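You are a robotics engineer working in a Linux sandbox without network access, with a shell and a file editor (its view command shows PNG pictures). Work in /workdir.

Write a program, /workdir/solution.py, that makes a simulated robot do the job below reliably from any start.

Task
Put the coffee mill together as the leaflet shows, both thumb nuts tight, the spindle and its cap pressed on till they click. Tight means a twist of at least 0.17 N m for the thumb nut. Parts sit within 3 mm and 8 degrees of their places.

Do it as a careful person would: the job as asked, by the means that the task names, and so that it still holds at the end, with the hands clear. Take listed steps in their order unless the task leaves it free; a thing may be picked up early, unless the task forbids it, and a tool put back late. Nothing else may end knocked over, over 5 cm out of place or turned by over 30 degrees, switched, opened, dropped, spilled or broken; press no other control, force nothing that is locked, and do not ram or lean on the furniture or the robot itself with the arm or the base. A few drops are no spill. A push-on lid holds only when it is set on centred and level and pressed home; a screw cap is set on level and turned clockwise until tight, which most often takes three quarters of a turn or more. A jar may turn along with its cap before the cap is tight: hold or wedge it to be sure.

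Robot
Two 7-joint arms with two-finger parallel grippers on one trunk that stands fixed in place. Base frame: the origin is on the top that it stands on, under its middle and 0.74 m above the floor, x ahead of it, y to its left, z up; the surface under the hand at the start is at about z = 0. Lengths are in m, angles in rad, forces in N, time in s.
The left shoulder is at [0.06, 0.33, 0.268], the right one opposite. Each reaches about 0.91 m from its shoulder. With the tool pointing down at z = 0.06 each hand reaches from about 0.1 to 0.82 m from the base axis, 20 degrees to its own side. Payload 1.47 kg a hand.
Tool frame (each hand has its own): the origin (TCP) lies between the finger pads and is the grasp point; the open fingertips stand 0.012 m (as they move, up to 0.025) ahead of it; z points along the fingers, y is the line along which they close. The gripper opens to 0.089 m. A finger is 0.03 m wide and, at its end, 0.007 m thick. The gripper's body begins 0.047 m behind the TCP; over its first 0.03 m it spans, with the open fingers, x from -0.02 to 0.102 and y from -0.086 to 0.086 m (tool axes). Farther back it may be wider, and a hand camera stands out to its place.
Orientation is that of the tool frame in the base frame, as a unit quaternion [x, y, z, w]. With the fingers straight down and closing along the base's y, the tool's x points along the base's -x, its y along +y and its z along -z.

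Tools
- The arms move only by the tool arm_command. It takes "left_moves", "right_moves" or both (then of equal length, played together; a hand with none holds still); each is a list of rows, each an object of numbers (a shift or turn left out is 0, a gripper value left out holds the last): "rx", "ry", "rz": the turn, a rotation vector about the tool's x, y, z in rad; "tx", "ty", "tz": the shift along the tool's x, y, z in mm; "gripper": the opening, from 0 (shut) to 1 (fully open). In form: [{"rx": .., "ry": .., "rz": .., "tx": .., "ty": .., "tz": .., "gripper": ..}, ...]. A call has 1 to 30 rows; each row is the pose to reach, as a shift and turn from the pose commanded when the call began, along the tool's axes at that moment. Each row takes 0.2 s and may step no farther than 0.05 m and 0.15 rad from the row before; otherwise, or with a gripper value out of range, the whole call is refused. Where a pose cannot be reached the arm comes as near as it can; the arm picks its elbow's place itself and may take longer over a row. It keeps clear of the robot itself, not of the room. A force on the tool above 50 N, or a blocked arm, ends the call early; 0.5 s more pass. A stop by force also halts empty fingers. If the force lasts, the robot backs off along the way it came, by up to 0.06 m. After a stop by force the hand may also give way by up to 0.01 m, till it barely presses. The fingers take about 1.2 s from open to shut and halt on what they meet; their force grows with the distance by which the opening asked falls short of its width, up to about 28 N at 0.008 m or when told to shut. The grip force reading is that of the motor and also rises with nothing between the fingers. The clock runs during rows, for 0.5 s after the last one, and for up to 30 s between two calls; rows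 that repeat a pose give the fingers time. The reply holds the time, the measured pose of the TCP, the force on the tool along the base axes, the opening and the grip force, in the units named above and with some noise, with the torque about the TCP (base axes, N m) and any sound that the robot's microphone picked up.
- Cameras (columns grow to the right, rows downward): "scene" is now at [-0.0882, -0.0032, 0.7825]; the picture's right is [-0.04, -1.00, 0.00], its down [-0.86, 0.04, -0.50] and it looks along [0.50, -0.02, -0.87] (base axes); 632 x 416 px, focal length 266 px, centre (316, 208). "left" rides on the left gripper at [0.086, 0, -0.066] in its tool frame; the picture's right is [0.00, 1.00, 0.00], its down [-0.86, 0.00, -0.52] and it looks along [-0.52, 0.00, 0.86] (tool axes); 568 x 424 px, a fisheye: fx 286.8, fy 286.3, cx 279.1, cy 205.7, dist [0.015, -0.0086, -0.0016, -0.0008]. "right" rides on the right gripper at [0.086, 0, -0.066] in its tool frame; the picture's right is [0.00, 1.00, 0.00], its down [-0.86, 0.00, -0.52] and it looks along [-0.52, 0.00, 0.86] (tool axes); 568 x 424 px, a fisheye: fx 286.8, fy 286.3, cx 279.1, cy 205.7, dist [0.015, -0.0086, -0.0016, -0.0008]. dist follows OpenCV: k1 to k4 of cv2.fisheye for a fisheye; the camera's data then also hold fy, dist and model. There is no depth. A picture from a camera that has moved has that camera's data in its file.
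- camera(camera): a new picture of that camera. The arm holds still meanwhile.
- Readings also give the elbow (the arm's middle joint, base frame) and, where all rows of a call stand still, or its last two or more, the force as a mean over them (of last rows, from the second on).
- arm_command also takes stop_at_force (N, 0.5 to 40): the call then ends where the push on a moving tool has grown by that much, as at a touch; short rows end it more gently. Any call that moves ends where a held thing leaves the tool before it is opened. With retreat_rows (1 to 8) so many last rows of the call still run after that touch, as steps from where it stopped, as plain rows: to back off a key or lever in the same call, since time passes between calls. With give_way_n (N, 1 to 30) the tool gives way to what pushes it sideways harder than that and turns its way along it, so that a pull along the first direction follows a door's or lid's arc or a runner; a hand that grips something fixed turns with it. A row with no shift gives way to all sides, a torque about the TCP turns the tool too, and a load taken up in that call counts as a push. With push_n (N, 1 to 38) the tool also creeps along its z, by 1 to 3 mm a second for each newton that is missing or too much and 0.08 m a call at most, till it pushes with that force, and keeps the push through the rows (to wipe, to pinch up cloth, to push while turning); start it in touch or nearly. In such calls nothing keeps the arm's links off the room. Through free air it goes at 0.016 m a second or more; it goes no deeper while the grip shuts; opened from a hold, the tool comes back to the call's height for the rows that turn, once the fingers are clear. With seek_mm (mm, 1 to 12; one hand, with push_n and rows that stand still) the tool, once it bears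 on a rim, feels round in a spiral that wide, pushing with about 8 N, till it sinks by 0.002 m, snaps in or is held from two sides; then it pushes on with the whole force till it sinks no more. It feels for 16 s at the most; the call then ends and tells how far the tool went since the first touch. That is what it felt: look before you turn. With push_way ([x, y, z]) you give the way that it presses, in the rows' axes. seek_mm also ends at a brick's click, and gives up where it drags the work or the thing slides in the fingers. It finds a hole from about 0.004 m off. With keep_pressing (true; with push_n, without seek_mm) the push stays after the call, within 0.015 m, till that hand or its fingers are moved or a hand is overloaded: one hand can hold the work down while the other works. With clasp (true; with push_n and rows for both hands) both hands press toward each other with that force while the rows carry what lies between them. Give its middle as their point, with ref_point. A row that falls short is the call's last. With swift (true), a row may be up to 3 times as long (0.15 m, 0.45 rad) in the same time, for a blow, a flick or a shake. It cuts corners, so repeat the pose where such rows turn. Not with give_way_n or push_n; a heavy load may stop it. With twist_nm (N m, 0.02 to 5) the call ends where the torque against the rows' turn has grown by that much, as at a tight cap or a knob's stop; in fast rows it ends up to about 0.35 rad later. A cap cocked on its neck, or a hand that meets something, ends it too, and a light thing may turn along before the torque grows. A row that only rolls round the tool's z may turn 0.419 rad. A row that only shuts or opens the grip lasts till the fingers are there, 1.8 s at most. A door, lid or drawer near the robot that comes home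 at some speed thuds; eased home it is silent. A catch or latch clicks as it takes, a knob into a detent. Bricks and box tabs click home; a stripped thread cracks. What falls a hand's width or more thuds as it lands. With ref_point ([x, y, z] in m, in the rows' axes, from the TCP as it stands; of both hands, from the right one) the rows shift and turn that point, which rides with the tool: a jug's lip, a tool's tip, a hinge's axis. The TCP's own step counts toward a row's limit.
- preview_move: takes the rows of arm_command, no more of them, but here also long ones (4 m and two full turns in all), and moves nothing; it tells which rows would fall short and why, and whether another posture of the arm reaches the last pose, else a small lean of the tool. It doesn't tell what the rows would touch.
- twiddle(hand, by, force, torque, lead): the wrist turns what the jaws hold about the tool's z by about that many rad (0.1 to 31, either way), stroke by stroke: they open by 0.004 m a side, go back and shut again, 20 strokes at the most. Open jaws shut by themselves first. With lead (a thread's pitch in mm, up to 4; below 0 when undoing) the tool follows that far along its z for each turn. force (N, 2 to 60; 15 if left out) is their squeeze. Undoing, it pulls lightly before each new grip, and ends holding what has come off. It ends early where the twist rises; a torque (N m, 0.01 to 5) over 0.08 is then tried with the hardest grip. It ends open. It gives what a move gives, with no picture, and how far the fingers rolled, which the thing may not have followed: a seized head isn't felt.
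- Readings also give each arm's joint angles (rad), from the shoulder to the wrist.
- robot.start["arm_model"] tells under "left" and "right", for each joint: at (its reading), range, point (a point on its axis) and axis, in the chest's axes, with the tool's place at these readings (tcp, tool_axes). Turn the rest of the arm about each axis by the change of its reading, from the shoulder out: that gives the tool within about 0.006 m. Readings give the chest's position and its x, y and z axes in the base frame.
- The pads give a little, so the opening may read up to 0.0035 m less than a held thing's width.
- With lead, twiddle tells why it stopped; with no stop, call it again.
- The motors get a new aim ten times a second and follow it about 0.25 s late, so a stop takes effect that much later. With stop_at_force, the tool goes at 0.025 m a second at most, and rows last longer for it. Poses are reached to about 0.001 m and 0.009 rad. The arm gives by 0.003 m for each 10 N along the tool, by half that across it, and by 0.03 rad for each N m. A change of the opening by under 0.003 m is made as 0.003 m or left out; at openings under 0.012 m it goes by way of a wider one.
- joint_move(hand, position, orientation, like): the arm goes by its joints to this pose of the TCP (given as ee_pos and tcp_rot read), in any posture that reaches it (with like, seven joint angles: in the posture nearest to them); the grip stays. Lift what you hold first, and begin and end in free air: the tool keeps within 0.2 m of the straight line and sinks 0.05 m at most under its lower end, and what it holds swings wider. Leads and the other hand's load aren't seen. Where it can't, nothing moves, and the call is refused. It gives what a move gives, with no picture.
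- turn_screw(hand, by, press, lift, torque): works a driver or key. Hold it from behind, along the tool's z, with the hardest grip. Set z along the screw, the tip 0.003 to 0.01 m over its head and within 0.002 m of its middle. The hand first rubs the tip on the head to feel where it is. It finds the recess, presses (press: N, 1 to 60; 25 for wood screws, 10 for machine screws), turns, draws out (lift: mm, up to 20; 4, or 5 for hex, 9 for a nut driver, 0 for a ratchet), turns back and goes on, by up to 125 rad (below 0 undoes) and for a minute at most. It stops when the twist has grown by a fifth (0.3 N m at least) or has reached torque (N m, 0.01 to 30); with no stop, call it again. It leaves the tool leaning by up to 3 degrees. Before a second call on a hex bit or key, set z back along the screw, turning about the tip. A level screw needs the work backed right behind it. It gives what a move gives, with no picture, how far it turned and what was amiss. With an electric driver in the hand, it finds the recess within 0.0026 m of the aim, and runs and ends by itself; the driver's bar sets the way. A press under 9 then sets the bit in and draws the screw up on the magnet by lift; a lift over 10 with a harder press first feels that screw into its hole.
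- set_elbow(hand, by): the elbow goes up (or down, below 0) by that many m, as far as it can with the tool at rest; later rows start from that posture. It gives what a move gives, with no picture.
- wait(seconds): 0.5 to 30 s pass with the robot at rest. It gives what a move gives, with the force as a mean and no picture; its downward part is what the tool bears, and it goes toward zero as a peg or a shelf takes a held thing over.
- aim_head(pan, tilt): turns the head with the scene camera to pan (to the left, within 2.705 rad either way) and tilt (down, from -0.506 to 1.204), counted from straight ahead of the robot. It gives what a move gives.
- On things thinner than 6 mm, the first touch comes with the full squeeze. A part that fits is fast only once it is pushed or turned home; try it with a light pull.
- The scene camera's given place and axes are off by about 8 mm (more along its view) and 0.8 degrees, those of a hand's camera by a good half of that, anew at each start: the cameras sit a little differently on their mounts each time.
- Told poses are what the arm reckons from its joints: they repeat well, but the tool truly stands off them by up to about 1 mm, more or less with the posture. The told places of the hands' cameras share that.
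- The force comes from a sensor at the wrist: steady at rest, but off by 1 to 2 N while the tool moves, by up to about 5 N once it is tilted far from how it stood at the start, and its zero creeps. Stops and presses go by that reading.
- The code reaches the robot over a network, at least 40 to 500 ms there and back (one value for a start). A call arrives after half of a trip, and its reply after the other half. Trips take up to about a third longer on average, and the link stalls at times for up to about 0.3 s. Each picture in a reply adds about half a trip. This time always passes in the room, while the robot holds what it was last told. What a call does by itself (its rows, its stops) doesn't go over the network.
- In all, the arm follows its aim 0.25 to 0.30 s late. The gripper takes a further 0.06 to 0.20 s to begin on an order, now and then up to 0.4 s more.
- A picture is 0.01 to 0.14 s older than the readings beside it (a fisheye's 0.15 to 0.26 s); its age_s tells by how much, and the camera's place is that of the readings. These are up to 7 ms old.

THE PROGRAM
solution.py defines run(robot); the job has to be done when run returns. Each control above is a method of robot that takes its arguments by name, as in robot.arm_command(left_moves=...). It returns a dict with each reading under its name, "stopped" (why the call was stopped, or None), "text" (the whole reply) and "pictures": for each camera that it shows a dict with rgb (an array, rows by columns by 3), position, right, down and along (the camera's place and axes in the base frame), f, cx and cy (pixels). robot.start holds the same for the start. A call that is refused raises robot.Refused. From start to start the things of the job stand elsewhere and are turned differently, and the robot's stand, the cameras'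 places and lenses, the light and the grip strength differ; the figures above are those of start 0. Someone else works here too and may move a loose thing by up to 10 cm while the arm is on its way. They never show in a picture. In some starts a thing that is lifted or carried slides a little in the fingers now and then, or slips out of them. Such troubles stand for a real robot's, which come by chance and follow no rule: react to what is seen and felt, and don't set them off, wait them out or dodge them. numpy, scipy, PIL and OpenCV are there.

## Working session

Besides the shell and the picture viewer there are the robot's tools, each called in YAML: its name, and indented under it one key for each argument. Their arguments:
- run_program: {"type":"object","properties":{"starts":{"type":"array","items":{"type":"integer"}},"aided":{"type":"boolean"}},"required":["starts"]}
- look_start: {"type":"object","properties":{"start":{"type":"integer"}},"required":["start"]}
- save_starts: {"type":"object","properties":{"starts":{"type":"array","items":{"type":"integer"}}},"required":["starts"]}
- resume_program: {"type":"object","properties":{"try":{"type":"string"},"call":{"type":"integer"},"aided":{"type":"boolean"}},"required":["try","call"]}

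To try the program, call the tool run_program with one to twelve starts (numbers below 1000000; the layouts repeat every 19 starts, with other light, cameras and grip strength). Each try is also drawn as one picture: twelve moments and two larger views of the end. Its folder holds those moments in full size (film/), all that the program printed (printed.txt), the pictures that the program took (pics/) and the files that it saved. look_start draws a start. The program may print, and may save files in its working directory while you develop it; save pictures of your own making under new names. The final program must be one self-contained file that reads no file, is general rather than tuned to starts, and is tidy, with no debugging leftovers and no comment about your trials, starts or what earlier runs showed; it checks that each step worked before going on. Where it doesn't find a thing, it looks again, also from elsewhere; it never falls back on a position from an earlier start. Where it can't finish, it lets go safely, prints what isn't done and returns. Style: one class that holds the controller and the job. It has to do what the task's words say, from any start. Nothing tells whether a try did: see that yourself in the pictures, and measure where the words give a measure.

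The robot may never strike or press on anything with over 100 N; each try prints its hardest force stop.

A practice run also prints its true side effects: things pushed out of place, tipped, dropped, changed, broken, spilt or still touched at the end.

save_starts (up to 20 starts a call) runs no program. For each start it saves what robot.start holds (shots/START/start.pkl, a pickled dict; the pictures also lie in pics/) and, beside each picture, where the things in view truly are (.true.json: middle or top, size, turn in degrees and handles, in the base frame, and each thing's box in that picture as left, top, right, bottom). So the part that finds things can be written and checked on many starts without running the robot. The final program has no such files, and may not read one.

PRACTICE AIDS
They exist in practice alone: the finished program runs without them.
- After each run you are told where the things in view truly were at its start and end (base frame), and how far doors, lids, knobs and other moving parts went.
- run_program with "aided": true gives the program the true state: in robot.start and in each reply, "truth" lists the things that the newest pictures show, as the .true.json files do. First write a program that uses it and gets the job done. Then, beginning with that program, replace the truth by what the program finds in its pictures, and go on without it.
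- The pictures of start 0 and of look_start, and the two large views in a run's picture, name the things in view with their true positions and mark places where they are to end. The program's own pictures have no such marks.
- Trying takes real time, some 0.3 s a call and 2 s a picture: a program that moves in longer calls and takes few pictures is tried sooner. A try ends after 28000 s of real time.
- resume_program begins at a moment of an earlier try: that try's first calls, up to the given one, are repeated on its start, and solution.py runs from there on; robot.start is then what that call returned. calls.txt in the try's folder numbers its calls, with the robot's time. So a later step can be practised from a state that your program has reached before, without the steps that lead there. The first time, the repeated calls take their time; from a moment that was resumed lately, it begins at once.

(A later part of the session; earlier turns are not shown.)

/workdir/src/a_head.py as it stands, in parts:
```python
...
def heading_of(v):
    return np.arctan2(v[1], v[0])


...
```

```bash
cd /workdir && cat src/d_vision.py src/e_arm.py
```

```text
# ---------------------------------------------------------------- pictures

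def make_view(picture, hand):
    """A picture with its lens, its told place and its field of edge directions."""
    rgb = picture["rgb"].astype(np.float32)
    smooth = cv2.GaussianBlur(rgb, (0, 0), 0.7)
    tone = np.log(smooth + 14)
    gx = cv2.Scharr(tone, -1, 1, 0) / 32
    gy = cv2.Scharr(tone, -1, 0, 1) / 32
    xx, yy, xy = (gx * gx).mean(2), (gy * gy).mean(2), (gx * gy).mean(2)
    floor = 0.022 ** 2 + 2 * np.median(xx + yy)
    axes = Rotation.from_matrix(np.c_[picture["right"], picture["down"], picture["along"]])
    return Record(hand=hand, rgb=smooth, floor=floor,
                  edges=np.dstack([xx - yy, 2 * xy]) / (xx + yy + floor)[..., None],
                  told=pose(1000 * np.asarray(picture["position"]), axes.as_matrix()),
                  focal=np.array([picture["f"], picture.get("fy", picture["f"])]),
                  centre=np.array([picture["cx"], picture["cy"]]), dist=picture.get("dist"),
                  blinds=[])


def project(view, points):
    c = (points - view.camera[:3, 3]) @ view.camera[:3, :3]
    radius = np.hypot(c[..., 0], c[..., 1]) + 1e-9
    angle = np.arctan2(radius, c[..., 2])
    if view.dist is None:
        spread = np.tan(np.minimum(angle, 1.4))
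    else:
        spread = angle * np.polyval([*view.dist[::-1], 1], np.minimum(angle, 1.4) ** 2)
    return c[..., :2] * (spread / radius)[..., None] * view.focal + view.centre


def in_picture(view, pixels, margin=4):
    size = np.array(view.rgb.shape[1::-1])
    inside = np.all((pixels > margin) & (pixels < size - 1 - margin), -1)
    return inside if view.dist is None else inside & (length(pixels - view.centre) < 290)


def sample(image, pixels):
    """The image's values at pixels, given as rows of rows."""
    return cv2.remap(image, pixels.astype(np.float32), None, cv2.INTER_LINEAR,
                     borderMode=cv2.BORDER_REPLICATE)


def traces(view, thing, T, others=()):
    """The thing's edges in a view: points, pixels, normals, and how the pixels move with the points."""
    eye = view.camera[:3, 3]
    points, tangents = outline(thing, apply(inverse(T), eye))
    points, tangents = apply(T, points), tangents @ T[:3, :3].T
    pixels = project(view, points)
    keep = in_picture(view, pixels) & ~hidden([*view.blinds, *others], points, eye)
    keep &= length(np.cross(tangents, unit(points - eye))) > 0.25
    points, tangents, pixels = points[keep], tangents[keep], pixels[keep]
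    rates = (project(view, points[:, None] + 0.05 * np.eye(3)) - pixels[:, None]) / 0.05
    along = np.einsum("nk,nkd->nd", tangents, rates)
    normals = unit(along[:, ::-1] * [1, -1])
    return Record(points=points, pixels=pixels, normals=normals, rates=rates,
                  across=np.einsum("nkd,nd->nk", rates, normals))


def edge_peaks(view, trace, reach):
    """For each traced point, the offsets along its normal at which edges lie, and their strengths."""
    steps = np.arange(-reach - 1.5, reach + 1.6, 0.5)
    normals = trace.normals[:, None]
    lines = trace.pixels[:, None] + steps[:, None] * normals
    sideways = normals[..., ::-1] * [1, -1]
    colour = sum(sample(view.rgb, lines + k * sideways) for k in (-1.2, 0, 1.2)) / 3
    change = colour[:, 2:] - colour[:, :-2]
    size = length(change)
    before, here, after = size[:, :-2], size[:, 1:-1], size[:, 2:]
    offsets = steps[2:-2] + np.clip(0.25 * (after - before) / (2 * here - before - after + 1e-6), -0.3, 0.3)
    contrast = np.mean((change / (colour[:, 1:-1] + 14))[:, 1:-1] ** 2, -1)
    strength = contrast / (contrast + view.floor) * ((here >= before) & (here > after))
    best = np.argsort(-strength, 1)[:, :5]
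    return np.take_along_axis(offsets, best, 1), np.take_along_axis(strength, best, 1) ** 2


def fit(views, thing, T, slack, reach=(6, 3, 2), others=(), prior=None, lens=None):
    """Moves a thing till its edges lie on those in the views.

    slack is how far it may stray from prior (or T): three lengths and three angles along its
    own axes. With lens, a like set of six, the common error of the views' cameras is found too.
    """
    prior = T if prior is None else prior
    stiffness = 1 / np.square(np.r_[slack, [1e-6] * 6 if lens is None else lens])
    error, support, count = np.eye(4), 0.0, 0
    for span in reach:
        rows, offsets, strengths = [], [], []
        for view in views:
            view = Record(**{**vars(view), "camera": view.camera @ error})
            trace = traces(view, thing, T, others)
            if len(trace.points):
                pulls = [(trace.across @ F[:3, :3], apply(inverse(F), trace.points)) for F in (T, view.camera)]
                own, eye = (np.c_[a, np.cross(p, a)] for a, p in pulls)
                rows.append(np.c_[own, -eye])
                peaks = edge_peaks(view, trace, span)
                offsets.append(peaks[0])
                strengths.append(peaks[1])
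        if not rows:
            return Record(pose=T, support=0.0, count=0, error=error, spread=np.array(slack, float))
        J, offsets, strengths = map(np.concatenate, (rows, offsets, strengths))
        strayed = np.r_[step_between(prior, T), step_between(np.eye(4), error)]
        step = np.zeros(12)
        for width in np.geomspace(0.6 * span, max(0.2 * span, 0.55), 8):
            misses = offsets - (J @ step)[:, None]
            odds = strengths * np.exp(-0.5 * (misses / width) ** 2)
            weights = odds / (odds.sum(1, keepdims=True) + 0.15)
            trust = weights.sum(1) / (3 * width) ** 2
            H = (J.T * trust) @ J + np.diag(stiffness)
            pull = J.T @ (weights * misses).sum(1) / (3 * width) ** 2
            step += np.linalg.solve(H, pull - stiffness * (strayed + step))
        T, error = nudged(T, step[:6]), nudged(error, step[6:])
        support, count = float(odds.max(1).mean()), len(J)
    return Record(pose=T, support=support, count=count, error=error,
                  spread=np.sqrt(np.diag(np.linalg.inv(H)))[:6])


# ---------------------------------------------------------------- the robot's own body

HANDS = ("left", "right")
SIDE = {"left": 1, "right": -1}
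UPPER_ARM, FOREARM, WRIST = np.array([[52.5, 0, 293], [-77.5, 0, 342.5], [-76, 0, 247]])
JOINT_LOW = np.array([-3.05, -2.02, -3.05, -0.05, -3.05, -1.65, -3.05])
JOINT_HIGH = np.array([3.05, 2.05, 3.05, 3.15, 3.05, 3.10, 3.05])
FLANGE = turn(EZ * 179.3 * DEG)
MOUNT = pose((86.4, 0, -65.9), turn(-0.5428 * EY) @ turn(EZ * np.pi / 2))
WIDEST = 88.7


def shoulder(hand):
    return np.array([60.0, 330.0 * SIDE[hand], 268.0])


def joint_signs(hand):
    return np.array([-SIDE[hand], 1, -SIDE[hand], 1, -SIDE[hand], 1, -SIDE[hand]])


def turns(axis, angles):
    return Rotation.from_rotvec(np.outer(angles, axis)).as_matrix()


def arm_frames(hand, joints):
    """For rows of joint angles: the tool's poses, and balls (middle, radius) that fill the arm."""
    q = np.atleast_2d(joints) * joint_signs(hand)
    upper = turns(EZ, q[:, 0]) @ turns(EY, q[:, 1]) @ turns(EZ, q[:, 2])
    fore = upper @ turns(EY, q[:, 3])
    last = fore @ turns(EZ, q[:, 4]) @ turns(EY, q[:, 5])
    start = shoulder(hand)
    elbow = start + upper @ UPPER_ARM
    wrist = elbow + fore @ FOREARM
    tools = np.tile(np.eye(4), (len(q), 1, 1))
    tools[:, :3, :3] = last @ turns(EZ, q[:, 6]) @ FLANGE
    tools[:, :3, 3] = wrist + last @ WRIST
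    balls = [(start + upper @ [0, 0, 220], 70), (elbow, 75), (elbow + fore @ [-70, 0, 70], 65),
             (elbow + fore @ [-77, 0, 160], 55), (elbow + fore @ [-77, 0, 250], 55), (wrist, 55),
             (wrist + last @ [-76, 0, -20], 50), (wrist + last @ [-76, 0, 50], 48)]
    return tools, np.stack([b for b, _ in balls], 1), np.array([r for _, r in balls])


def postures(hand, T):
    """All joint angles that put the tool at T, for the last joint in small steps."""
    q7 = np.tile(np.arange(-2.9, 2.91, 0.05), 2)
    branch = np.repeat([1, -1], len(q7) // 2)
    last = T[:3, :3] @ FLANGE.T @ turns(EZ, -q7)
    to_wrist = T[:3, 3] - last @ WRIST - shoulder(hand)
    a, b = length(UPPER_ARM), length(FOREARM)
    bend = (length(to_wrist) ** 2 - a * a - b * b) / (2 * a * b)
    q4 = np.arccos(np.clip(bend, -1, 1)) + angle_between(UPPER_ARM, FOREARM)
    elbow = turns(EY, q4)
    u1 = unit(UPPER_ARM + elbow @ FOREARM)
    u3 = np.cross(u1, EY)
    way, pin = unit(to_wrist), last[:, :, 1]
    shared = (way * pin).sum(1)
    e1 = pin - shared[:, None] * way
    swivel = -shared * (elbow[:, :, 2] * u1).sum(1) / ((elbow[:, :, 2] * u3).sum(1) * length(e1) + 1e-12)
    psi = branch * np.arccos(np.clip(swivel, -1, 1))
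    n = np.cos(psi)[:, None] * unit(e1) + np.sin(psi)[:, None] * np.cross(way, unit(e1))
    upper = np.stack([way, np.cross(n, way), n], 2) @ np.stack([u1, 0 * u1 + EY, u3], 1)
    rest = (upper @ elbow).transpose(0, 2, 1) @ last
    q = np.c_[np.arctan2(upper[:, 1, 2], upper[:, 0, 2]), np.arccos(np.clip(upper[:, 2, 2], -1, 1)),
              np.arctan2(upper[:, 2, 1], -upper[:, 2, 0]), q4, np.arctan2(-rest[:, 0, 1], rest[:, 1, 1]),
              np.arctan2(-rest[:, 2, 0], rest[:, 2, 2]), q7]
    q = q[(np.abs(bend) < 0.97) & (np.abs(swivel) < 1)]
    other = q * [1, -1, 1, 1, 1, 1, 1] - np.pi * np.sign(q) * [1, 0, 1, 0, 0, 0, 0]
    q = np.r_[q, other] * joint_signs(hand)
    return q[np.all((q > JOINT_LOW + 0.1) & (q < JOINT_HIGH - 0.1), 1)]


def tip_reach(opening):
    """How far the fingertips stand ahead of the TCP."""
    return np.sqrt(55 ** 2 - (opening / 2 - 9) ** 2) - 29.9


@lru_cache(None)
def gripper(opening):
    """The hand's solids in the tool frame, at an opening in whole millimetres."""
    tip, y = tip_reach(opening), opening / 2
    solids = [block((-21, 29), (-54, 54), (-80, -47), "hand"),
              block((-38, 38), (-52, 52), (-165, -80), "hand"),
              block((-60, -30), (-20, 20), (-126, -79), "hand"),
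              block((72, 112), (-17, 17), (-104, -62), "hand"),
              block((30, 80), (-7, 7), (-130, -88), "hand")]
    knuckle = 56 + 0.36 * opening
    for s in (-1, 1):
        solids += [block((-15, 15), sorted((s * y, s * (y + 7))), (tip - 11, tip), "finger"),
                   block((-15, 15), sorted((s * y, s * (y + 13.5))), (tip - 39, tip - 10), "finger"),
                   block((-16, 16), sorted((s * (y + 4), s * (y + 20))), (tip - 66, tip - 39), "finger"),
                   block((-8, 8), sorted((s * (y + 18), s * (y + 36))), (tip - 75, tip - 48), "finger"),
                   block((-8, 8), sorted((s * (y + 30), s * (knuckle + 2))), (tip - 95, tip - 59), "finger")]
    return solids
```

```bash
cd /workdir && cat src/f_space.py src/g_motion.py
```

```text
# ---------------------------------------------------------------- keeping clear

def skin(solids, gap):
    """Points on solids, near enough to each other to show where they meet others."""
    def curves(s):
        yield from creases(s, gap)
        if s.round:
            a = np.linspace(0, 2 * np.pi, max(6, int(2 * np.pi * s.half[0] / gap)), endpoint=False)
            for z in np.arange(gap - s.half[2], s.half[2], gap):
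                ring = np.c_[np.cos(a), np.sin(a), 0 * a] * np.interp(z, [-s.half[2], s.half[2]], s.radii)
                yield ring + z * EZ, ring
        else:
            corners = np.array(list(itertools.product((-1, 1), repeat=3))) * s.half
            yield corners, corners
    return gathered(solids, curves)[0]


def body(solids, gap=5.0):
    points = skin(solids, gap)
    return Record(solids=list(solids), points=points, low=points.min(0), high=points.max(0))


def moved(thing, T):
    points = apply(T, thing.points)
    return Record(solids=placed(thing.solids, T), points=points, low=points.min(0), high=points.max(0))


@lru_cache(None)
def part_body(kind):
    return body(SHAPES[kind].solids)


@lru_cache(None)
def hand_body(opening):
    return body(gripper(opening), 9.0)


def clearance(thing, poses, obstacles, enough=25.0):
    """The least gap, up to enough, between a body at any of the poses and the obstacles."""
    points = np.concatenate([apply(T, thing.points) for T in poses])
    low, high = points.min(0) - enough, points.max(0) + enough
    gap, near = enough, []
    for o in obstacles:
        if np.all(o.low < high) and np.all(o.high > low):
            close = points[np.all((points > o.low - enough) & (points < o.high + enough), 1)]
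            if len(close):
                gap = min(gap, -depth_in_any(o.solids, close).max())
            near.append(o.points[np.all((o.points > low) & (o.points < high), 1)])
    if near and gap > 0:
        near = np.concatenate(near)
        near = np.concatenate([apply(inverse(T), near) for T in poses])
        near = near[np.all((near > thing.low - enough) & (near < thing.high + enough), 1)]
        if len(near):
            gap = min(gap, -depth_in_any(thing.solids, near).max())
    return gap


def between(A, B, share):
    return nudged(A, share * step_between(A, B))


def line(A, B, gap=12.0):
    """Poses along the straight way from A to B."""
    step = step_between(A, B)
    count = int(max(length(step[:3]), 100 * length(step[3:])) / gap) + 2
    return [nudged(A, share * step) for share in np.linspace(0, 1, count)]


FRAME = [body([tube((0, 345), 68, "robot", frame=pose(shoulder(h) * [1, 1, 0]))], 30) for h in HANDS]
FRAME.append(body([tube((0, 14), 52, "robot", frame=pose((0, 0, 0))),
                   block((-70, 45), (-28, 28), (0, 800), "robot")], 15))


class Trouble(Exception):
    """A step did not go as it should."""


class MillAssembler:
    """Drives the robot and puts the coffee mill together."""

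    def __init__(self, robot):
        self.robot = robot
        self.now = robot.start
        self.mount = dict.fromkeys(HANDS, MOUNT)
        self.room = self.walls(far=620, left=480)
        self.fixtures = [body([block((-100, 900), (-900, 900), (0, 160), "unknown")], 200)]
        self.case = None
        self.loose = []
        self.built = {}
        self.held = dict.fromkeys(HANDS)

    # ------------------------------------------------------------ readings and plain moves

    def call(self, control, **arguments):
        reply = getattr(self.robot, control)(**arguments)
        if "left_ee_pos" in reply:
            self.now = reply
        return reply

    def tool(self, hand):
        return pose(1000 * np.array(self.now[hand + "_ee_pos"]),
                    Rotation.from_quat(self.now[hand + "_tcp_rot"]).as_matrix())

    def joints(self, hand):
        return np.array(self.now[hand + "_joint angles"])

    def opening(self, hand):
        return 1000 * self.now[hand + "_opening"]

    def force(self, hand):
        return np.array(self.now[hand + "_ft_force"])

    def play(self, hand, steps, **options):
        rows = [dict(zip(("tx", "ty", "tz", "rx", "ry", "rz"), map(float, s))) for s in steps]
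        return self.call("arm_command", **{hand + "_moves": rows}, **options)

    def glide(self, hand, goal, pace=35.0, **options):
        """Moves straight to goal by pace millimetres a row; tells whether nothing stopped it."""
        while True:
            step = step_between(self.tool(hand), goal)
            count = int(np.ceil(max(length(step[:3]) / pace, length(step[3:]) / 0.12, 1)))
            reply = self.play(hand, [step * k / count for k in range(1, min(count, 30) + 1)], **options)
            nearer = length(step_between(self.tool(hand), goal)) < length(step) - 1
            if reply["stopped"] or count <= 30 or not nearer:
                return not reply["stopped"]

    def is_at(self, hand, goal, within=3.0):
        step = step_between(self.tool(hand), goal)
        return length(step[:3]) < within and length(step[3:]) < 0.03

    def set_fingers(self, hand, opening):
        share = float(np.clip(opening / WIDEST, 0, 1))
        return self.call("arm_command", **{hand + "_moves": [{"gripper": share}]})

    # ------------------------------------------------------------ ways through the room

    @staticmethod
    def walls(far, left):
        return [body([block(x, y, z, "room")], 2000) for x, y, z in (
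            ((-900, 1500), (-1500, 1500), (-300, 0)),
            ((far, 1500), (-1500, 1500), (0, 1500)),
            ((-900, 1500), (left, 1500), (0, 1500)),
            ((-900, 1500), (-1500, left - 1280), (0, 1500)))]

    def mill(self, without=()):
        """The case and the parts on it, as obstacles."""
        if self.case is None:
            return []
        return [moved(part_body("case"), self.case)] + [
            moved(part_body(part.kind), self.case @ part.pose)
            for name, part in self.built.items() if name not in without]

    def obstacles(self, hand, without=()):
        other = HANDS[1 - HANDS.index(hand)]
        _, balls, radii = arm_frames(other, self.joints(other))
        arm = body([block((-r, r), (-r, r), (-r, r), "robot") for r in 0.9 * radii], 60)
        arm = body([placed([s], pose(at))[0] for s, at in zip(arm.solids, balls[0])], 60)
        return [*self.room, *self.fixtures, *FRAME, *self.mill(), arm,
                moved(hand_body(round(self.opening(other))), self.tool(other)),
                *[moved(part_body(p.kind), p.pose) for p in self.loose if not any(p is w for w in without)]]

    def arm_is_clear(self, hand, joints, obstacles):
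        """Which rows of joint angles keep the arm off the obstacles and off its own foot."""
        _, balls, radii = arm_frames(hand, joints)
        own = FRAME[HANDS.index(hand)]
        clear = np.all(depth_in_any(own.solids, balls[:, 4:]) < -radii[4:], 1)
        low, high = balls.min((0, 1)) - 90, balls.max((0, 1)) + 90
        for o in obstacles:
            if o is not own and np.all(o.low < high) and np.all(o.high > low):
                clear &= np.all(depth_in_any(o.solids, balls) < -radii - 8, 1)
        return clear

    def posture(self, hand, poses, obstacles):
        """The best joint angles at the first pose from which the arm can go on through the others.

        Gives them with their awkwardness, or None.
        """
        later = cost = None
        for T in poses[::-1]:
            q = postures(hand, T)
            q = q[self.arm_is_clear(hand, q, obstacles)] if len(q) else q
            if not len(q):
                return None
            tight = np.maximum(0, 0.45 - np.minimum(q - JOINT_LOW, JOINT_HIGH - q))
            own = 0.5 * q[:, 2] ** 2 + 0.25 * q[:, 4] ** 2 + 12 * (tight ** 2).sum(1) + 1.5 * (q[:, 5] < 0)
            own = own / len(poses)
            if later is not None:
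                change = length(q[:, None] - later)
                own += np.min(np.where(change < 1.3, 0.3 * change ** 2 + cost, np.inf), 1)
            later, cost = q, own
        best = np.argmin(cost + 0.02 * length(later - self.joints(hand)))
        return Record(joints=later[best], cost=cost[best]) if np.isfinite(cost[best]) else None

    def gap_along(self, hand, poses, obstacles, enough=25.0):
        """The least clearance of the hand and what it holds at these poses."""
        gap = clearance(hand_body(round(self.opening(hand))), poses, obstacles, enough)
        part = self.held[hand]
        if part:
            gap = min(gap, clearance(part_body(part.kind), [T @ part.hold for T in poses], obstacles, enough))
        return gap

    def swing_to(self, hand, goal, joints, obstacles):
        """Goes by the joints, if that way is clear."""
        start = self.joints(hand)
        way = np.linspace(start, joints, int(np.abs(joints - start).max() / 0.08) + 3)
        if (not self.arm_is_clear(hand, way[1:], obstacles).all()
                or self.gap_along(hand, arm_frames(hand, way)[0], obstacles, 15) < 15):
            return False
        try:
            reply = self.call("joint_move", hand=hand, position=(goal[:3, 3] / 1000).tolist(),
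                              orientation=Rotation.from_matrix(goal[:3, :3]).as_quat().tolist(),
                              like=joints.tolist())
        except self.robot.Refused:
            return False
        if reply["stopped"]:
            raise Trouble("the arm met something on its way")
        return True

    def travel(self, hand, goal, then=()):
        """Takes the hand over everything to goal, in a posture that also suits the poses after it."""
        obstacles = self.obstacles(hand)
        for detour in (False, True):
            if detour:
                self.cross(hand, self.rest_pose(hand), (), obstacles)
            if self.cross(hand, goal, then, obstacles):
                return
        raise Trouble("no way for the arm")

    def cross(self, hand, goal, then, obstacles):
        """Rises no more than it must, swings across and comes down."""
        here = self.tool(hand)
        for height in (0, 100, 140, 180, 220, 260, 300, 350):
            start, end = (shifted(T, EZ * max(0, height - T[2, 3])) for T in (here, goal))
            if min(self.gap_along(hand, [T], obstacles, 16) for T in (start, end)) < 16:
                continue
            plan = self.posture(hand, [*line(end, goal, 80)[:-1], goal, *then], obstacles)
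            if plan is None:
                continue
            if start[2, 3] > self.tool(hand)[2, 3] + 3:
                self.glide(hand, start)
            if self.swing_to(hand, end, plan.joints, obstacles):
                if end[2, 3] > goal[2, 3] and not self.glide(hand, goal):
                    raise Trouble("the hand met something on its way down")
                return self.is_at(hand, goal, 6)
        return False

    @staticmethod
    def rest_pose(hand):
        return pose((310, 325 * SIDE[hand], 300), tool_axes(-SIDE[hand] * np.pi / 2))

    def park(self, hand):
        if not self.is_at(hand, self.rest_pose(hand), 10):
            self.travel(hand, self.rest_pose(hand))

    # ------------------------------------------------------------ taking pictures

    def look(self, hand):
        self.call("wait", seconds=0.5)
        view = make_view(self.call("camera", camera=hand)["pictures"][hand], hand)
        view.tool = self.tool(hand)
        view.camera = view.tool @ self.mount[hand]
        view.blinds = placed(gripper(round(self.opening(hand))), view.tool)
        del view.blinds[1:5]
        return view

    def vantage(self, hand, target, distance, heading, slant, apart=(), subject=()):
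        """A tool pose from which the camera sees target, as near as may be to the wished direction.

        heading is the side of the target on which the camera stands and slant its angle from
        straight above; apart lists directions that have been looked from already.
        """
        obstacles = self.obstacles(hand)
        screens = [s for o in self.obstacles(hand, subject)[len(self.room):] for s in o.solids
                   if s.stuff != "unknown" and depth_in(s, target) < -12]
        options = []
        for turned, tipped, far in itertools.product(np.arange(-180, 180, 20) * DEG,
                                                     np.array([0, -15, 15, -30]) * DEG, (1, 1.2, 1.5, 2)):
            way = np.sin(slant + tipped) * level_way(heading + turned) + np.cos(slant + tipped) * EZ
            alike = sum(max(0, 0.7 - angle_between(way, other)) for other in apart)
            cost = 0.5 * abs(turned) + 2 * abs(tipped) + 3 * (far - 1) + 8 * alike
            options.append((cost, way * distance * far, tool_axes(heading + turned, slant + tipped - 31 * DEG)))
        best = None
        for cost, offset, axes in sorted(options, key=lambda o: o[0]):
            if best and cost > best[0]:
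                break
            T = pose(target + offset - axes @ MOUNT[:3, 3], axes)
            if self.gap_along(hand, [T, shifted(T, 40 * EZ), shifted(T, 90 * EZ)], obstacles, 17) < 17:
                continue
            plan = self.posture(hand, [T], obstacles)
            if plan and not hidden(screens, target[None], target + offset)[0]:
                if best is None or cost + plan.cost < best[0]:
                    best = cost + plan.cost, T
        if best is None:
            raise Trouble("no place to look from")
        return best[1]

    def look_at(self, hand, target, distance, heading, slant=31 * DEG, earlier=(), subject=()):
        target = np.asarray(target, float)
        apart = [view.camera[:3, 3] - target for view in earlier]
        self.travel(hand, self.vantage(hand, target, distance, heading, slant, apart, subject))
        return self.look(hand)
```

```bash
cd /workdir && cat lib.py devrun.py solution.py tl.py; cat runs/006_start20/printed.txt | head -50; cat runs/006_start20/log.txt | head -30
```

```text
import glob as _g, os as _o
for _f in sorted(_g.glob('/workdir/src/[a-y]_*.py')):
    exec(compile(open(_f).read(), _f, 'exec'), globals())
import pickle, json, time
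NAMES={'coffee mill case':'case','grounds box':'drawer','cone burr':'cone','ring burr':'ring','burr spring':'spring','thrust washer':'washer','copper hopper':'hopper','bridge bar':'bridge','grind collar':'collar','crank arm':'crank','crank grip':'grip','mill spindle':'spindle','thumb nut':'nut','spindle cap':'cap'}
def truth_pose(t):
    n=NAMES[t['name']]; R=turn(EZ*t['yaw']*DEG)
    return pose(1000*np.array(t['centre'])-R@SHAPES[n].middle,R)
def crop(view,t,half,n=400,gain=1.4,things=(),raw=None):
    t=np.array(t,float); e=view.camera[:3,3]; a=unit(t-e)
    r=np.cross(a,EZ) if abs(a[2])<0.97 else -view.camera[:3,0]; r=unit(r-a*(r@a)); dn=np.cross(a,r)
    g=(np.arange(n)+.5)/n*2*half-half
    im=cv2.remap(view.rgb,project(view,t+g[None,:,None]*r+g[:,None,None]*dn).astype(np.float32),None,cv2.INTER_CUBIC)
    im=np.ascontiguousarray((255*np.clip(im/255.*gain,0,1)**0.8).astype(np.uint8))
    for k,(th,T) in enumerate(things):
        Y=traces(view,th,T).points-e; Y=Y*(((t-e)@a)/(Y@a))[:,None]+e-t
        for u,v in zip((Y@r+half)/(2*half)*n-.5,(Y@dn+half)/(2*half)*n-.5):
            cv2.circle(im,(int(u*8),int(v*8)),8,[(255,0,255),(0,255,0),(0,255,255)][k%3],-1,cv2.LINE_AA,3)
    return im
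def save(name,ims,cols):
    h,w=ims[0].shape[:2]; rows=-(-len(ims)//cols); M=np.zeros((rows*h,cols*w,3),np.uint8)
    for i,im in enumerate(ims): M[i//cols*h:i//cols*h+h,i%cols*w:i%cols*w+w]=im
    cv2.imwrite(name,M[...,::-1])
np.set_printoptions(precision=2,suppress=True,linewidth=170)
from lib import *
import traceback
class Rec:
    """wraps a robot: logs calls, keeps pictures with the readings"""
    def __init__(s,robot): s._r=robot; s.start=robot.start; s.Refused=robot.Refused; s.last=robot.start; s.shots=[]; s.n=0; s.truth={}; s.log=open('log.txt','w'); s.tag=''; s._t(robot.start)
    def _t(s,r):
        if r.get('truth'): s.latest=r['truth']
    def __getattr__(s,name):
        def f(**k):
            try: r=getattr(s._r,name)(**k)
            except s.Refused as e:
                print('REFUSED',name,str(e)[:200],file=s.log,flush=True); raise
            s.n+=1; s._t(r)
            if 'left_ee_pos' in r: s.last=r
            h=k.get('hand') or k.get('camera') or ('left' if 'left_moves' in k else 'right' if 'right_moves' in k else None)
            if name=='camera':
                p=dict(r['pictures'][k['camera']]); p.update(hand=k['camera'],now={a:b for a,b in s.last.items() if a not in('pictures','text','truth')},truth=r.get('truth'),n=s.n,tag=s.tag)
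                s.shots.append(p); print(s.n,'camera',h,'shot',len(s.shots)-1,file=s.log,flush=True)
            elif name!='wait' and h:
                ex=[l for l in r['text'].split('\n') if not l.startswith(('left_','right_','chest','head','time_s','right joints','left joints'))]
                opt={a:b for a,b in k.items() if not a.endswith('_moves') and a not in('hand','position','orientation','like')}
                if h+'_moves' in k: opt['rows']=len(k[h+'_moves']); opt['last']={a:round(b,2) for a,b in k[h+'_moves'][-1].items() if abs(b)>.005 or a=='gripper'}
                if 'left_ee_pos' in r: print(s.n,f"t={r['time_s']}",name,h,opt,'p',np.round(np.array(r[h+'_ee_pos'])*1000,1).tolist(),'F',r[h+'_ft_force'],'M',r[h+'_moment'],'o',round(r[h+'_opening']*1000,1),'g',r[h+'_gripper_force'],' '.join(ex)[:400],file=s.log,flush=True)
                else: print(s.n,name,h,r['text'][:300],file=s.log,flush=True)
            return r
        return f
    def save(s):
        for p in s.shots: p['png']=cv2.imencode('.png',p.pop('rgb'))[1]
        pickle.dump(s.shots,open('shots.pkl','wb'))
def load_shots(path):
    S=pickle.load(open(path+'/shots.pkl','rb'))
    for p in S:
        if 'png' in p: p['rgb']=cv2.imdecode(p['png'],1)
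    return S
def shot_view(p,mount=None):
    h=p['hand']; v=make_view(p,h)
    if h=='scene': v.camera=v.told; return v
    n=p['now']; v.tool=pose(1000*np.array(n[h+'_ee_pos']),Rotation.from_quat(n[h+'_tcp_rot']).as_matrix())
    v.camera=v.tool@(MOUNT if mount is None else mount[h]); v.blinds=placed(gripper(round(1000*n[h+'_opening'])),v.tool); del v.blinds[1:5]
    return v
import os; os.environ['OPENBLAS_NUM_THREADS']='1'
import sys; sys.path.insert(0,'/workdir')
from devrun import *
def run(robot):
    rec=Rec(robot); m=MillAssembler(rec); t0=time.process_time()
    try:
        m.room=m.walls(far=640,left=520)
        for h in HANDS:
            T=m.tool(h); m.glide(h,pose((min(T[0,3],380),np.clip(T[1,3],-330,330),320),T[:3,:3]))
        for h in HANDS: m.park(h)
        m.call('aim_head',pan=0,tilt=1.08); m.call('wait',seconds=.5); r=m.call('camera',camera='scene')
        c=[t for t in r['truth'] if t['name']=='coffee mill case'][0]; C=truth_pose(c)
        for h in HANDS:
            s=SIDE[h]; rec.tag='case'; vs=[]
            for k,(hd,sl) in enumerate(((-100,35),(0,20),(100,35),(170,45))):
                vs.append(m.look_at(h,C[:3,3]+60*EZ,250,heading_of(C[:3,3]-shoulder(h))+hd*DEG,sl*DEG,earlier=vs))
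            rec.tag='survey'
            for x,y,hd in ((90,160,20),(300,130,0),(490,130,180),(500,380,180),(280,400,0)):
                m.look_at(h,(x,y*s,0),320,hd*DEG*s,12*DEG)
            m.park(h)
    except Exception: traceback.print_exc(file=sys.stdout)
    print('cpu',time.process_time()-t0)
    rec.save()
import json,glob,collections
T={}
for s in range(19):
    th={}
    for c in ['scene','left','right']:
        for t in json.load(open(f'shots/{s}/pics/000_{c}.true.json'))['things']:
            th[(t['name'],tuple(t['centre']))]=t
    T[s]=list(th.values())
by=collections.defaultdict(list)
for s in T:
    for t in T[s]: by[t['name']].append((s,t))
for n in by:
    print('==',n, by[n][0][1]['size'])
    print('  '+' | '.join(f"{s}:{t['centre'][0]:.3f},{t['centre'][1]:.3f},z{t['foot_top_z'][0]*1000:.0f},y{t['yaw']:.0f}"+(f",T{t['tilt']}" if t['tilt'] else '') for s,t in by[n]))
    print('  keys',set(k for s,t in by[n] for k in t), set(tuple(t['size']) for s,t in by[n]))
Traceback (most recent call last):
  File "solution.py", line 10, in run
    for h in HANDS: m.park(h)
                    ~~~~~~^^^
  File "/workdir/src/g_motion.py", line 180, in park
    self.travel(hand, self.rest_pose(hand))
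    ~~~~~~~~~~~^^^^^^^^^^^^^^^^^^^^^^^^^^^^
  File "/workdir/src/g_motion.py", line 154, in travel
    raise Trouble("no way for the arm")
lib.Trouble: no way for the arm
cpu 0.04837716699999994
1 t=2.0 arm_command left {'rows': 9, 'last': {'tx': 0.59, 'ty': -293.8, 'tz': -56.2}} p [65.6, 453.4, 296.2] F [0.0, 0.2, 0.0] M [-0.02, 0.0, 0.0] o 88.7 g 0.0 left hand out of reach, approached as far as the arm can: row 6 (row 6: the arm would meet the robot's body; short by 0.026 m and 0.0 rad)
2 t=3.2 arm_command right {'rows': 1, 'last': {'tx': 9.9, 'ty': 0.02, 'tz': -4.6}} p [379.9, 35.6, 319.8] F [0.4, -0.2, -0.3] M [0.04, 0.07, 0.0] o 88.7 g 0.0 
```

```bash
cd /workdir && cat > t_st.py <<'E'
from lib import *
for s in range(19):
    st=pickle.load(open(f'shots/{s}/start.pkl','rb'))
    o=[]
    for h in HANDS:
        R=Rotation.from_quat(st[h+'_tcp_rot']).as_matrix()
        o.append(f"{h[0]} {np.round(np.array(st[h+'_ee_pos'])*1000)} hd {heading_of(R[:,0])/DEG:.0f} z {R[:,2].round(1)} q {np.round(st[h+'_joint angles'],1)}")
    print(s,' | '.join(o), st.get('head pan, tilt'))
print(st.keys())
E
python3 t_st.py; python3 t_ik.py | tail -8
```

```text
0 l [367. 138. 356.] hd -180 z [ 0.  0. -1.] q [ 1.1 -0.4 -0.4  2.1 -0.2  1.5 -2.4] | r [ 410. -214.  316.] hd 180 z [ 0.  0. -1.] q [ 1.4 -0.6 -0.8  2.1 -0.4  1.5 -2.4] [-0.044, 1.047]
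1 l [362. 529. 345.] hd 180 z [ 0.  0. -1.] q [-0.6 -0.4  0.1  2.1  0.   1.4  2.5] | r [463.  16. 265.] hd 180 z [ 0.  0. -1.] q [ 0.5  0.2  0.2  1.7 -0.   1.3 -2.4] [0.393, 1.114]
2 l [384.  76. 293.] hd 180 z [ 0.  0. -1.] q [ 0.7 -0.2 -0.   2.1 -0.   1.3 -2.5] | r [ 460. -364.  282.] hd -180 z [-0.  0. -1.] q [-1.  -0.4  0.8  2.1  0.3  1.3  2.8] [-0.143, 1.098]
3 l [369. 130. 313.] hd 180 z [-0.  0. -1.] q [ 1.1 -0.4 -0.4  2.2 -0.2  1.4 -2.4] | r [ 426. -182.  289.] hd 180 z [ 0.  0. -1.] q [ 1.4 -0.5 -0.9  2.1 -0.4  1.3 -2.4] [-0.044, 1.052]
4 l [376. 108. 323.] hd 180 z [ 0.  0. -1.] q [ 0.9 -0.3 -0.2  2.1 -0.1  1.4 -2.5] | r [ 348. -180.  338.] hd 180 z [ 0. -0. -1.] q [ 1.1 -0.6 -0.4  2.2 -0.2  1.5 -2.4] [-0.037, 1.044]
5 l [366. 142. 344.] hd -180 z [ 0.  0. -1.] q [ 1.1 -0.4 -0.4  2.1 -0.2  1.5 -2.4] | r [ 438. -148.  292.] hd -180 z [ 0. -0. -1.] q [ 1.5 -0.3 -0.9  2.1 -0.3  1.3 -2.5] [-0.127, 1.009]
6 l [399. 306. 354.] hd -180 z [ 0.  0. -1.] q [ 1.4 -0.9 -0.8  2.1 -0.6  1.7 -2.4] | r [ 379. -100.  305.] hd -180 z [ 0.  0. -1.] q [ 0.8 -0.3 -0.2  2.1 -0.1  1.3 -2.5] [0.195, 1.059]
7 l [382. 262. 344.] hd 180 z [ 0.  0. -1.] q [ 1.4 -0.9 -0.8  2.1 -0.6  1.7 -2.3] | r [386. -64. 314.] hd 180 z [ 0.  0. -1.] q [ 0.7 -0.2  0.   2.   0.   1.3 -2.5] [0.113, 1.044]
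8 l [426. 400. 272.] hd 180 z [ 0.  0. -1.] q [-0.5 -0.4  0.3  2.3  0.1  1.2  2.9] | r [463.   5. 311.] hd 180 z [ 0.  0. -1.] q [ 0.5  0.2  0.2  1.6 -0.   1.4 -2.4] [0.157, 1.159]
9 l [389. 509. 281.] hd 180 z [-0. -0. -1.] q [-1.1 -0.4  0.6  2.2  0.2  1.3  2.4] | r [390.  36. 294.] hd 180 z [ 0.  0. -1.] q [ 0.8  0.   0.1  1.8 -0.   1.3 -2.3] [0.271, 1.1]
10 l [406. 509. 270.] hd 180 z [ 0.  0. -1.] q [-1.3 -0.4  0.7  2.2  0.3  1.2  2.4] | r [463. -14. 355.] hd 180 z [ 0.  0. -1.] q [ 0.4  0.1  0.2  1.5 -0.   1.5 -2.5] [0.258, 1.009]
11 l [427. 180. 303.] hd 180 z [ 0.  0. -1.] q [ 0.7 -0.3 -0.3  2.1 -0.1  1.3 -2.7] | r [ 340. -196.  369.] hd 180 z [ 0.  0. -1.] q [ 1.1 -0.6 -0.4  2.1 -0.3  1.6 -2.4] [-0.202, 1.176]
12 l [398. 500. 362.] hd 180 z [-0.  0. -1.] q [-0.8 -0.3  0.3  2.   0.1  1.5  2.6] | r [462.  24. 275.] hd 180 z [ 0.  0. -1.] q [ 0.6  0.2  0.2  1.7 -0.   1.3 -2.4] [0.229, 1.157]
13 l [364. 145. 349.] hd 180 z [ 0.  0. -1.] q [ 1.1 -0.5 -0.4  2.1 -0.2  1.5 -2.4] | r [ 392. -246.  308.] hd 180 z [ 0. -0. -1.] q [ 1.3 -0.7 -0.8  2.2 -0.5  1.5 -2.4] [-0.152, 1.049]
14 l [370. 128. 343.] hd -180 z [ 0.  0. -1.] q [ 1.1 -0.4 -0.4  2.1 -0.2  1.4 -2.4] | r [ 407. -220.  330.] hd 180 z [ 0.  0. -1.] q [ 1.4 -0.6 -0.8  2.1 -0.4  1.5 -2.4] [-0.031, 1.052]
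15 l [426. 291. 267.] hd -180 z [ 0.  0. -1.] q [ 1.  -0.5 -0.7  2.3 -0.3  1.3 -2.7] | r [382. -87. 352.] hd 180 z [-0.  0. -1.] q [ 0.8 -0.3 -0.1  1.9 -0.   1.4 -2.5] [-0.002, 1.1]
16 l [365. 142. 359.] hd 180 z [ 0.  0. -1.] q [ 1.1 -0.4 -0.4  2.1 -0.2  1.5 -2.4] | r [ 357. -160.  364.] hd 180 z [ 0.  0. -1.] q [ 1.1 -0.5 -0.4  2.1 -0.2  1.5 -2.4] [0.056, 1.134]
17 l [411. 214. 270.] hd -180 z [ 0.  0. -1.] q [ 1.4 -0.6 -0.9  2.3 -0.5  1.4 -2.4] | r [381. -90. 362.] hd 180 z [ 0.  0. -1.] q [ 0.8 -0.3 -0.1  1.9 -0.   1.5 -2.5] [0.058, 1.08]
18 l [385. 257. 338.] hd -180 z [ 0. -0. -1.] q [ 1.4 -0.8 -0.8  2.2 -0.5  1.6 -2.3] | r [385. -72. 289.] hd -180 z [ 0. -0. -1.] q [ 0.7 -0.2 -0.1  2.1 -0.   1.3 -2.5] [0.054, 1.072]
dict_keys(['stopped', 'text', 'time_s', 'left_ee_pos', 'left_tcp_rot', 'left_ft_force', 'left_moment', 'left_opening', 'left_gripper_force', 'left_joint angles', 'left_elbow', 'right_ee_pos', 'right_tcp_rot', 'right_ft_force', 'right_moment', 'right_opening', 'right_gripper_force', 'right_joint angles', 'right_elbow', 'chest position', 'chest axes', 'head pan, tilt', 'pictures', 'arm_model'])
right [-0.46 -0.33 -0.12 -0.02 -0.03 -0.66] 62 1.9912818061129656e-09 [ 0.58  0.19  0.14  1.71 -0.03  1.25 -2.4 ] 0.00047707557678222656
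left [ 0.21 -0.25 -0.3   0.02 -0.09 -0.59] 117 9.669065548223443e-10 [ 1.01 -0.44 -0.36  2.1  -0.15  1.46 -2.45] 0.0005314350128173828
right [-0.4   0.11 -0.06 -0.11 -0.06 -0.66] 98 1.4554188965121284e-09 [ 1.47 -0.34 -0.89  2.06 -0.27  1.31 -2.45] 0.0005590915679931641
[[  0.    -0.86  -0.52  86.4 ]
 [  1.     0.     0.     0.  ]
 [  0.    -0.52   0.86 -65.9 ]
 [  0.     0.     0.     1.  ]]
[array([0.75, 0.54, 0.  ]), array([-0.06,  0.54,  0.  ]), array([ 0.74, -0.66,  0.  ]), array([-0.08, -0.72,  0.  ]), array([ 0.11, -0.  ,  0.  ]), array([0.01, 0.05, 0.  ]), array([ 0.01, -0.05,  0.  ])]
```

View /workdir/runs/006_start20/film.png

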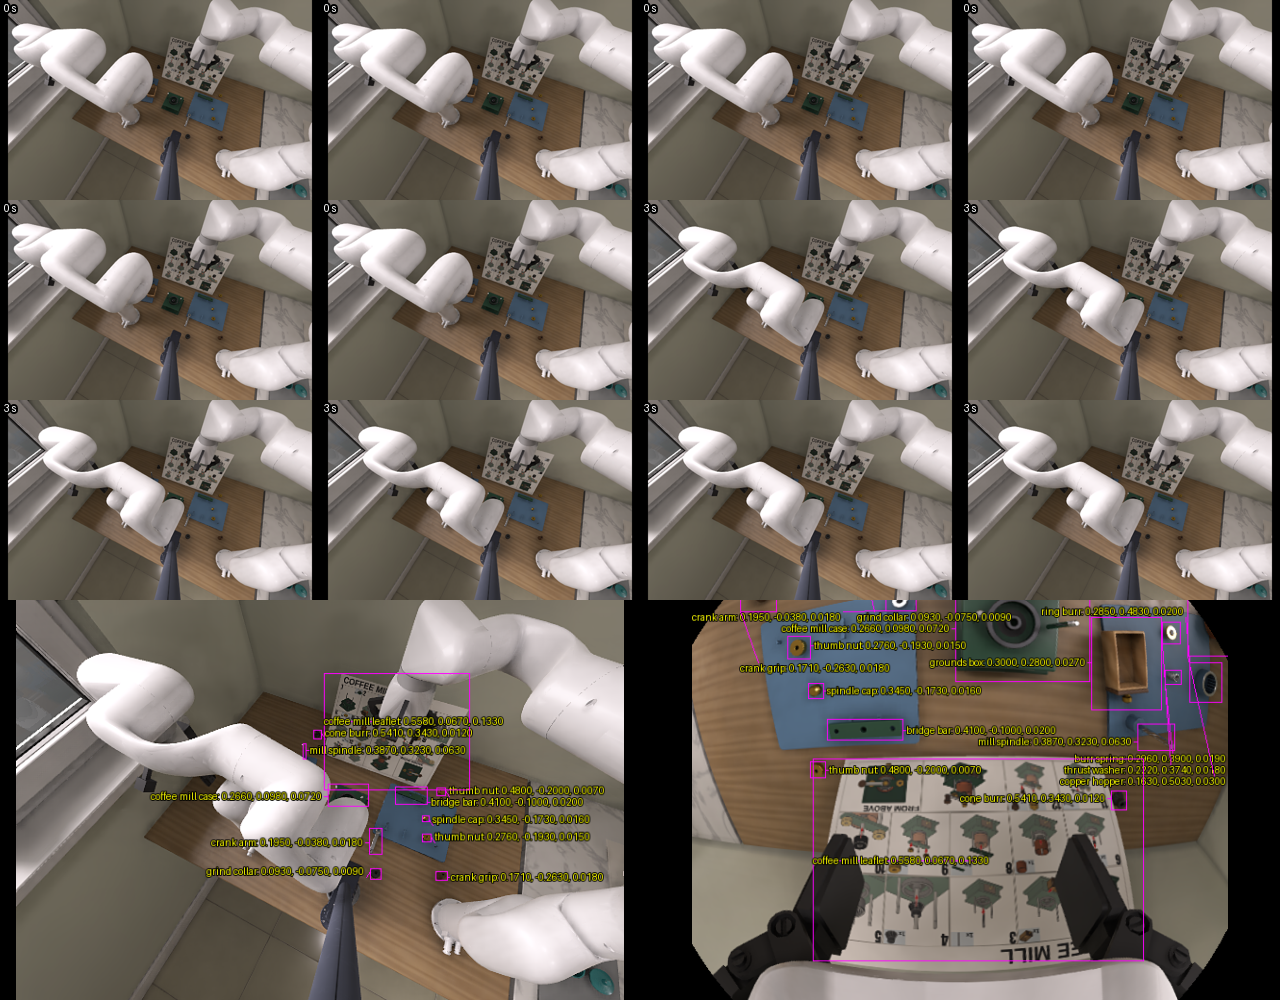

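save_starts:
  starts: [20,21,22,23,24,25,26,27,28,29,30,31,32,33,34,35,36,37,38,39]

```text
shots/20: start.pkl, pics/000_scene.true.json, pics/000_right.true.json, pics/000_left.true.json
shots/21: start.pkl, pics/000_scene.true.json, pics/000_right.true.json, pics/000_left.true.json
shots/22: start.pkl, pics/000_scene.true.json, pics/000_right.true.json, pics/000_left.true.json
shots/23: start.pkl, pics/000_scene.true.json, pics/000_right.true.json, pics/000_left.true.json
shots/24: start.pkl, pics/000_scene.true.json, pics/000_right.true.json, pics/000_left.true.json
shots/25: start.pkl, pics/000_scene.true.json, pics/000_right.true.json, pics/000_left.true.json
shots/26: start.pkl, pics/000_scene.true.json, pics/000_right.true.json, pics/000_left.true.json
shots/27: start.pkl, pics/000_scene.true.json, pics/000_right.true.json, pics/000_left.true.json
shots/28: start.pkl, pics/000_scene.true.json, pics/000_right.true.json, pics/000_left.true.json
shots/29: start.pkl, pics/000_scene.true.json, pics/000_right.true.json, pics/000_left.true.json
shots/30: start.pkl, pics/000_scene.true.json, pics/000_right.true.json, pics/000_left.true.json
shots/31: start.pkl, pics/000_scene.true.json, pics/000_right.true.json, pics/000_left.true.json
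shots/32: start.pkl, pics/000_scene.true.json, pics/000_right.true.json, pics/000_left.true.json
shots/33: start.pkl, pics/000_scene.true.json, pics/000_right.true.json, pics/000_left.true.json
shots/34: start.pkl, pics/000_scene.true.json, pics/000_right.true.json, pics/000_left.true.json
shots/35: start.pkl, pics/000_scene.true.json, pics/000_right.true.json, pics/000_left.true.json
shots/36: start.pkl, pics/000_scene.true.json, pics/000_right.true.json, pics/000_left.true.json
shots/37: start.pkl, pics/000_scene.true.json, pics/000_right.true.json, pics/000_left.true.json
shots/38: start.pkl, pics/000_scene.true.json, pics/000_right.true.json, pics/000_left.true.json
shots/39: start.pkl, pics/000_scene.true.json, pics/000_right.true.json, pics/000_left.true.json
```

```bash
cd /workdir && cat > t_st.py <<'E'
from lib import *
def things(s):
    th={}
    for c in ['scene','left','right']:
        for t in json.load(open(f'shots/{s}/pics/000_{c}.true.json'))['things']: th[(t['name'],tuple(t['centre']))]=t
    return list(th.values())
for s in range(20,40):
    st=pickle.load(open(f'shots/{s}/start.pkl','rb'))
    o=[]
    for h in HANDS:
        R=Rotation.from_quat(st[h+'_tcp_rot']).as_matrix()
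        o.append(f"{h[0]} {np.round(np.array(st[h+'_ee_pos'])*1000).astype(int).tolist()}")
    f=lambda s,n:[(np.round(np.array(t['centre'][:2])*1000).astype(int).tolist(),round(t['yaw'])) for t in things(s) if t['name']==n]
    print(s,' '.join(o),'leaf',f(s,'coffee mill leaflet'),f(s%19,'coffee mill leaflet'),'case',f(s,'coffee mill case'),f(s%19,'coffee mill case'))
E
python3 t_st.py; cat t_ik.py | head -12
```

```text
20 l [66, 624, 264] r [390, 36, 316] leaf [([558, 67], -89)] [([558, 67], -89)] case [([266, 98], -90)] [([266, 98], -90)]
21 l [450, 108, 270] r [446, -301, 282] leaf [] [] case [([295, -52], -69)] [([295, -52], -69)]
22 l [446, 126, 271] r [434, -161, 272] leaf [([600, 0], -90)] [] case [([340, 14], 88)] [([340, 14], 88)]
23 l [367, 137, 322] r [415, -205, 276] leaf [([562, -38], -92)] [] case [([257, -63], 177)] [([257, -63], 177)]
24 l [370, 128, 337] r [421, -192, 280] leaf [([610, -93], -89)] [([610, -93], -89)] case [([343, -89], -174)] [([343, -89], -174)]
25 l [385, 256, 346] r [377, -106, 359] leaf [] [] case [([283, 23], -83)] [([283, 23], -83)]
26 l [430, 306, 266] r [387, -64, 331] leaf [] [([607, 53], -91)] case [([322, 65], -68)] [([322, 65], -68)]
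27 l [362, 394, 316] r [461, -40, 271] leaf [([516, 32], -89)] [([516, 32], -89)] case [([185, 68], 115)] [([185, 68], 115)]
28 l [458, 454, 349] r [390, 36, 355] leaf [([511, 82], -92)] [([511, 82], -92)] case [([254, 117], -108)] [([254, 117], -108)]
29 l [376, 483, 303] r [463, 14, 298] leaf [([610, 74], -89)] [] case [([342, 95], 0)] [([342, 95], 0)]
30 l [445, 129, 268] r [414, -207, 296] leaf [([550, -100], -90)] [] case [([261, -125], 92)] [([261, -125], 92)]
31 l [439, 467, 283] r [462, 33, 276] leaf [([514, 89], -89)] [([514, 89], -89)] case [([220, 100], -90)] [([220, 100], -90)]
32 l [445, 125, 264] r [350, -177, 344] leaf [] [] case [([316, -64], 6)] [([316, -64], 6)]
33 l [361, 152, 363] r [418, -198, 264] leaf [] [] case [([294, -12], 162)] [([294, -12], 162)]
34 l [357, 160, 352] r [378, -99, 298] leaf [([512, -21], -93)] [] case [([178, 4], -159)] [([178, 4], -159)]
35 l [340, 195, 346] r [419, -199, 298] leaf [] [([554, 21], -89)] case [([242, 0], -173)] [([242, -1], -173)]
36 l [344, 188, 351] r [446, -125, 289] leaf [] [] case [([344, 34], -85)] [([344, 34], -85)]
37 l [347, 183, 334] r [374, -114, 353] leaf [] [] case [([310, 32], 176)] [([310, 32], 176)]
38 l [361, 151, 371] r [417, -201, 284] leaf [] [] case [([284, -33], -100)] [([284, -33], -100)]
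39 l [68, 730, 361] r [463, 5, 361] leaf [([558, 67], -89)] [([558, 67], -89)] case [([266, 98], -90)] [([266, 98], -90)]
from lib import *
for s in (0,1,5):
    d=pickle.load(open(f'shots/{s}/start.pkl','rb'))
    for h in HANDS:
        T=arm_frames(h,d[h+'_joint angles'])[0][0]; M=pose(1000*np.array(d[h+'_ee_pos']),Rotation.from_quat(d[h+'_tcp_rot']).as_matrix())
        t0=time.time(); Q=postures(h,M); dt=time.time()-t0
        E=arm_frames(h,Q)[0]
        print(h,step_between(M,T)*[1,1,1,57,57,57],len(Q),np.abs(E-M).max(),Q[np.argmin(length(Q-d[h+'_joint angles']))],dt)
print(MOUNT)
d=pickle.load(open('shots/0/start.pkl','rb')); p=d['pictures']['scene']
def g(u,v,z=0):
    r=p['right']*(u-p['cx'])/p['f']+p['down']*(v-p['cy'])/p['f']+p['along']; return p['position']+r*(z-p['position'][2])/r[2]
```

```bash
cd /workdir && python3 -c "
import cv2,numpy as np
a=[cv2.imread(f'shots/39/pics/000_{c}.png') for c in ('scene','left')]
b=[cv2.imread(f'shots/20/pics/000_{c}.png') for c in ('scene','left')]
f=lambda a:np.hstack([np.pad(a[0],((0,8),(0,0),(0,0))),a[1]])
cv2.imwrite('v/a.png',np.vstack([f(a),f(b)]))
"; cat shots/39/pics/000_left.json | head -c 600
```

```text
{"position": [-0.0182, 0.7307, 0.4266], "right": [0.002, 1.0, 0.0006], "down": [0.8552, -0.002, 0.5184], "along": [0.5184, -0.0005, -0.8552], "f": 286.8, "cx": 279.1, "cy": 205.7, "fy": 286.3, "dist": [0.015, -0.0086, -0.0016, -0.0008], "model": "fisheye", "age_s": 0.235}
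```

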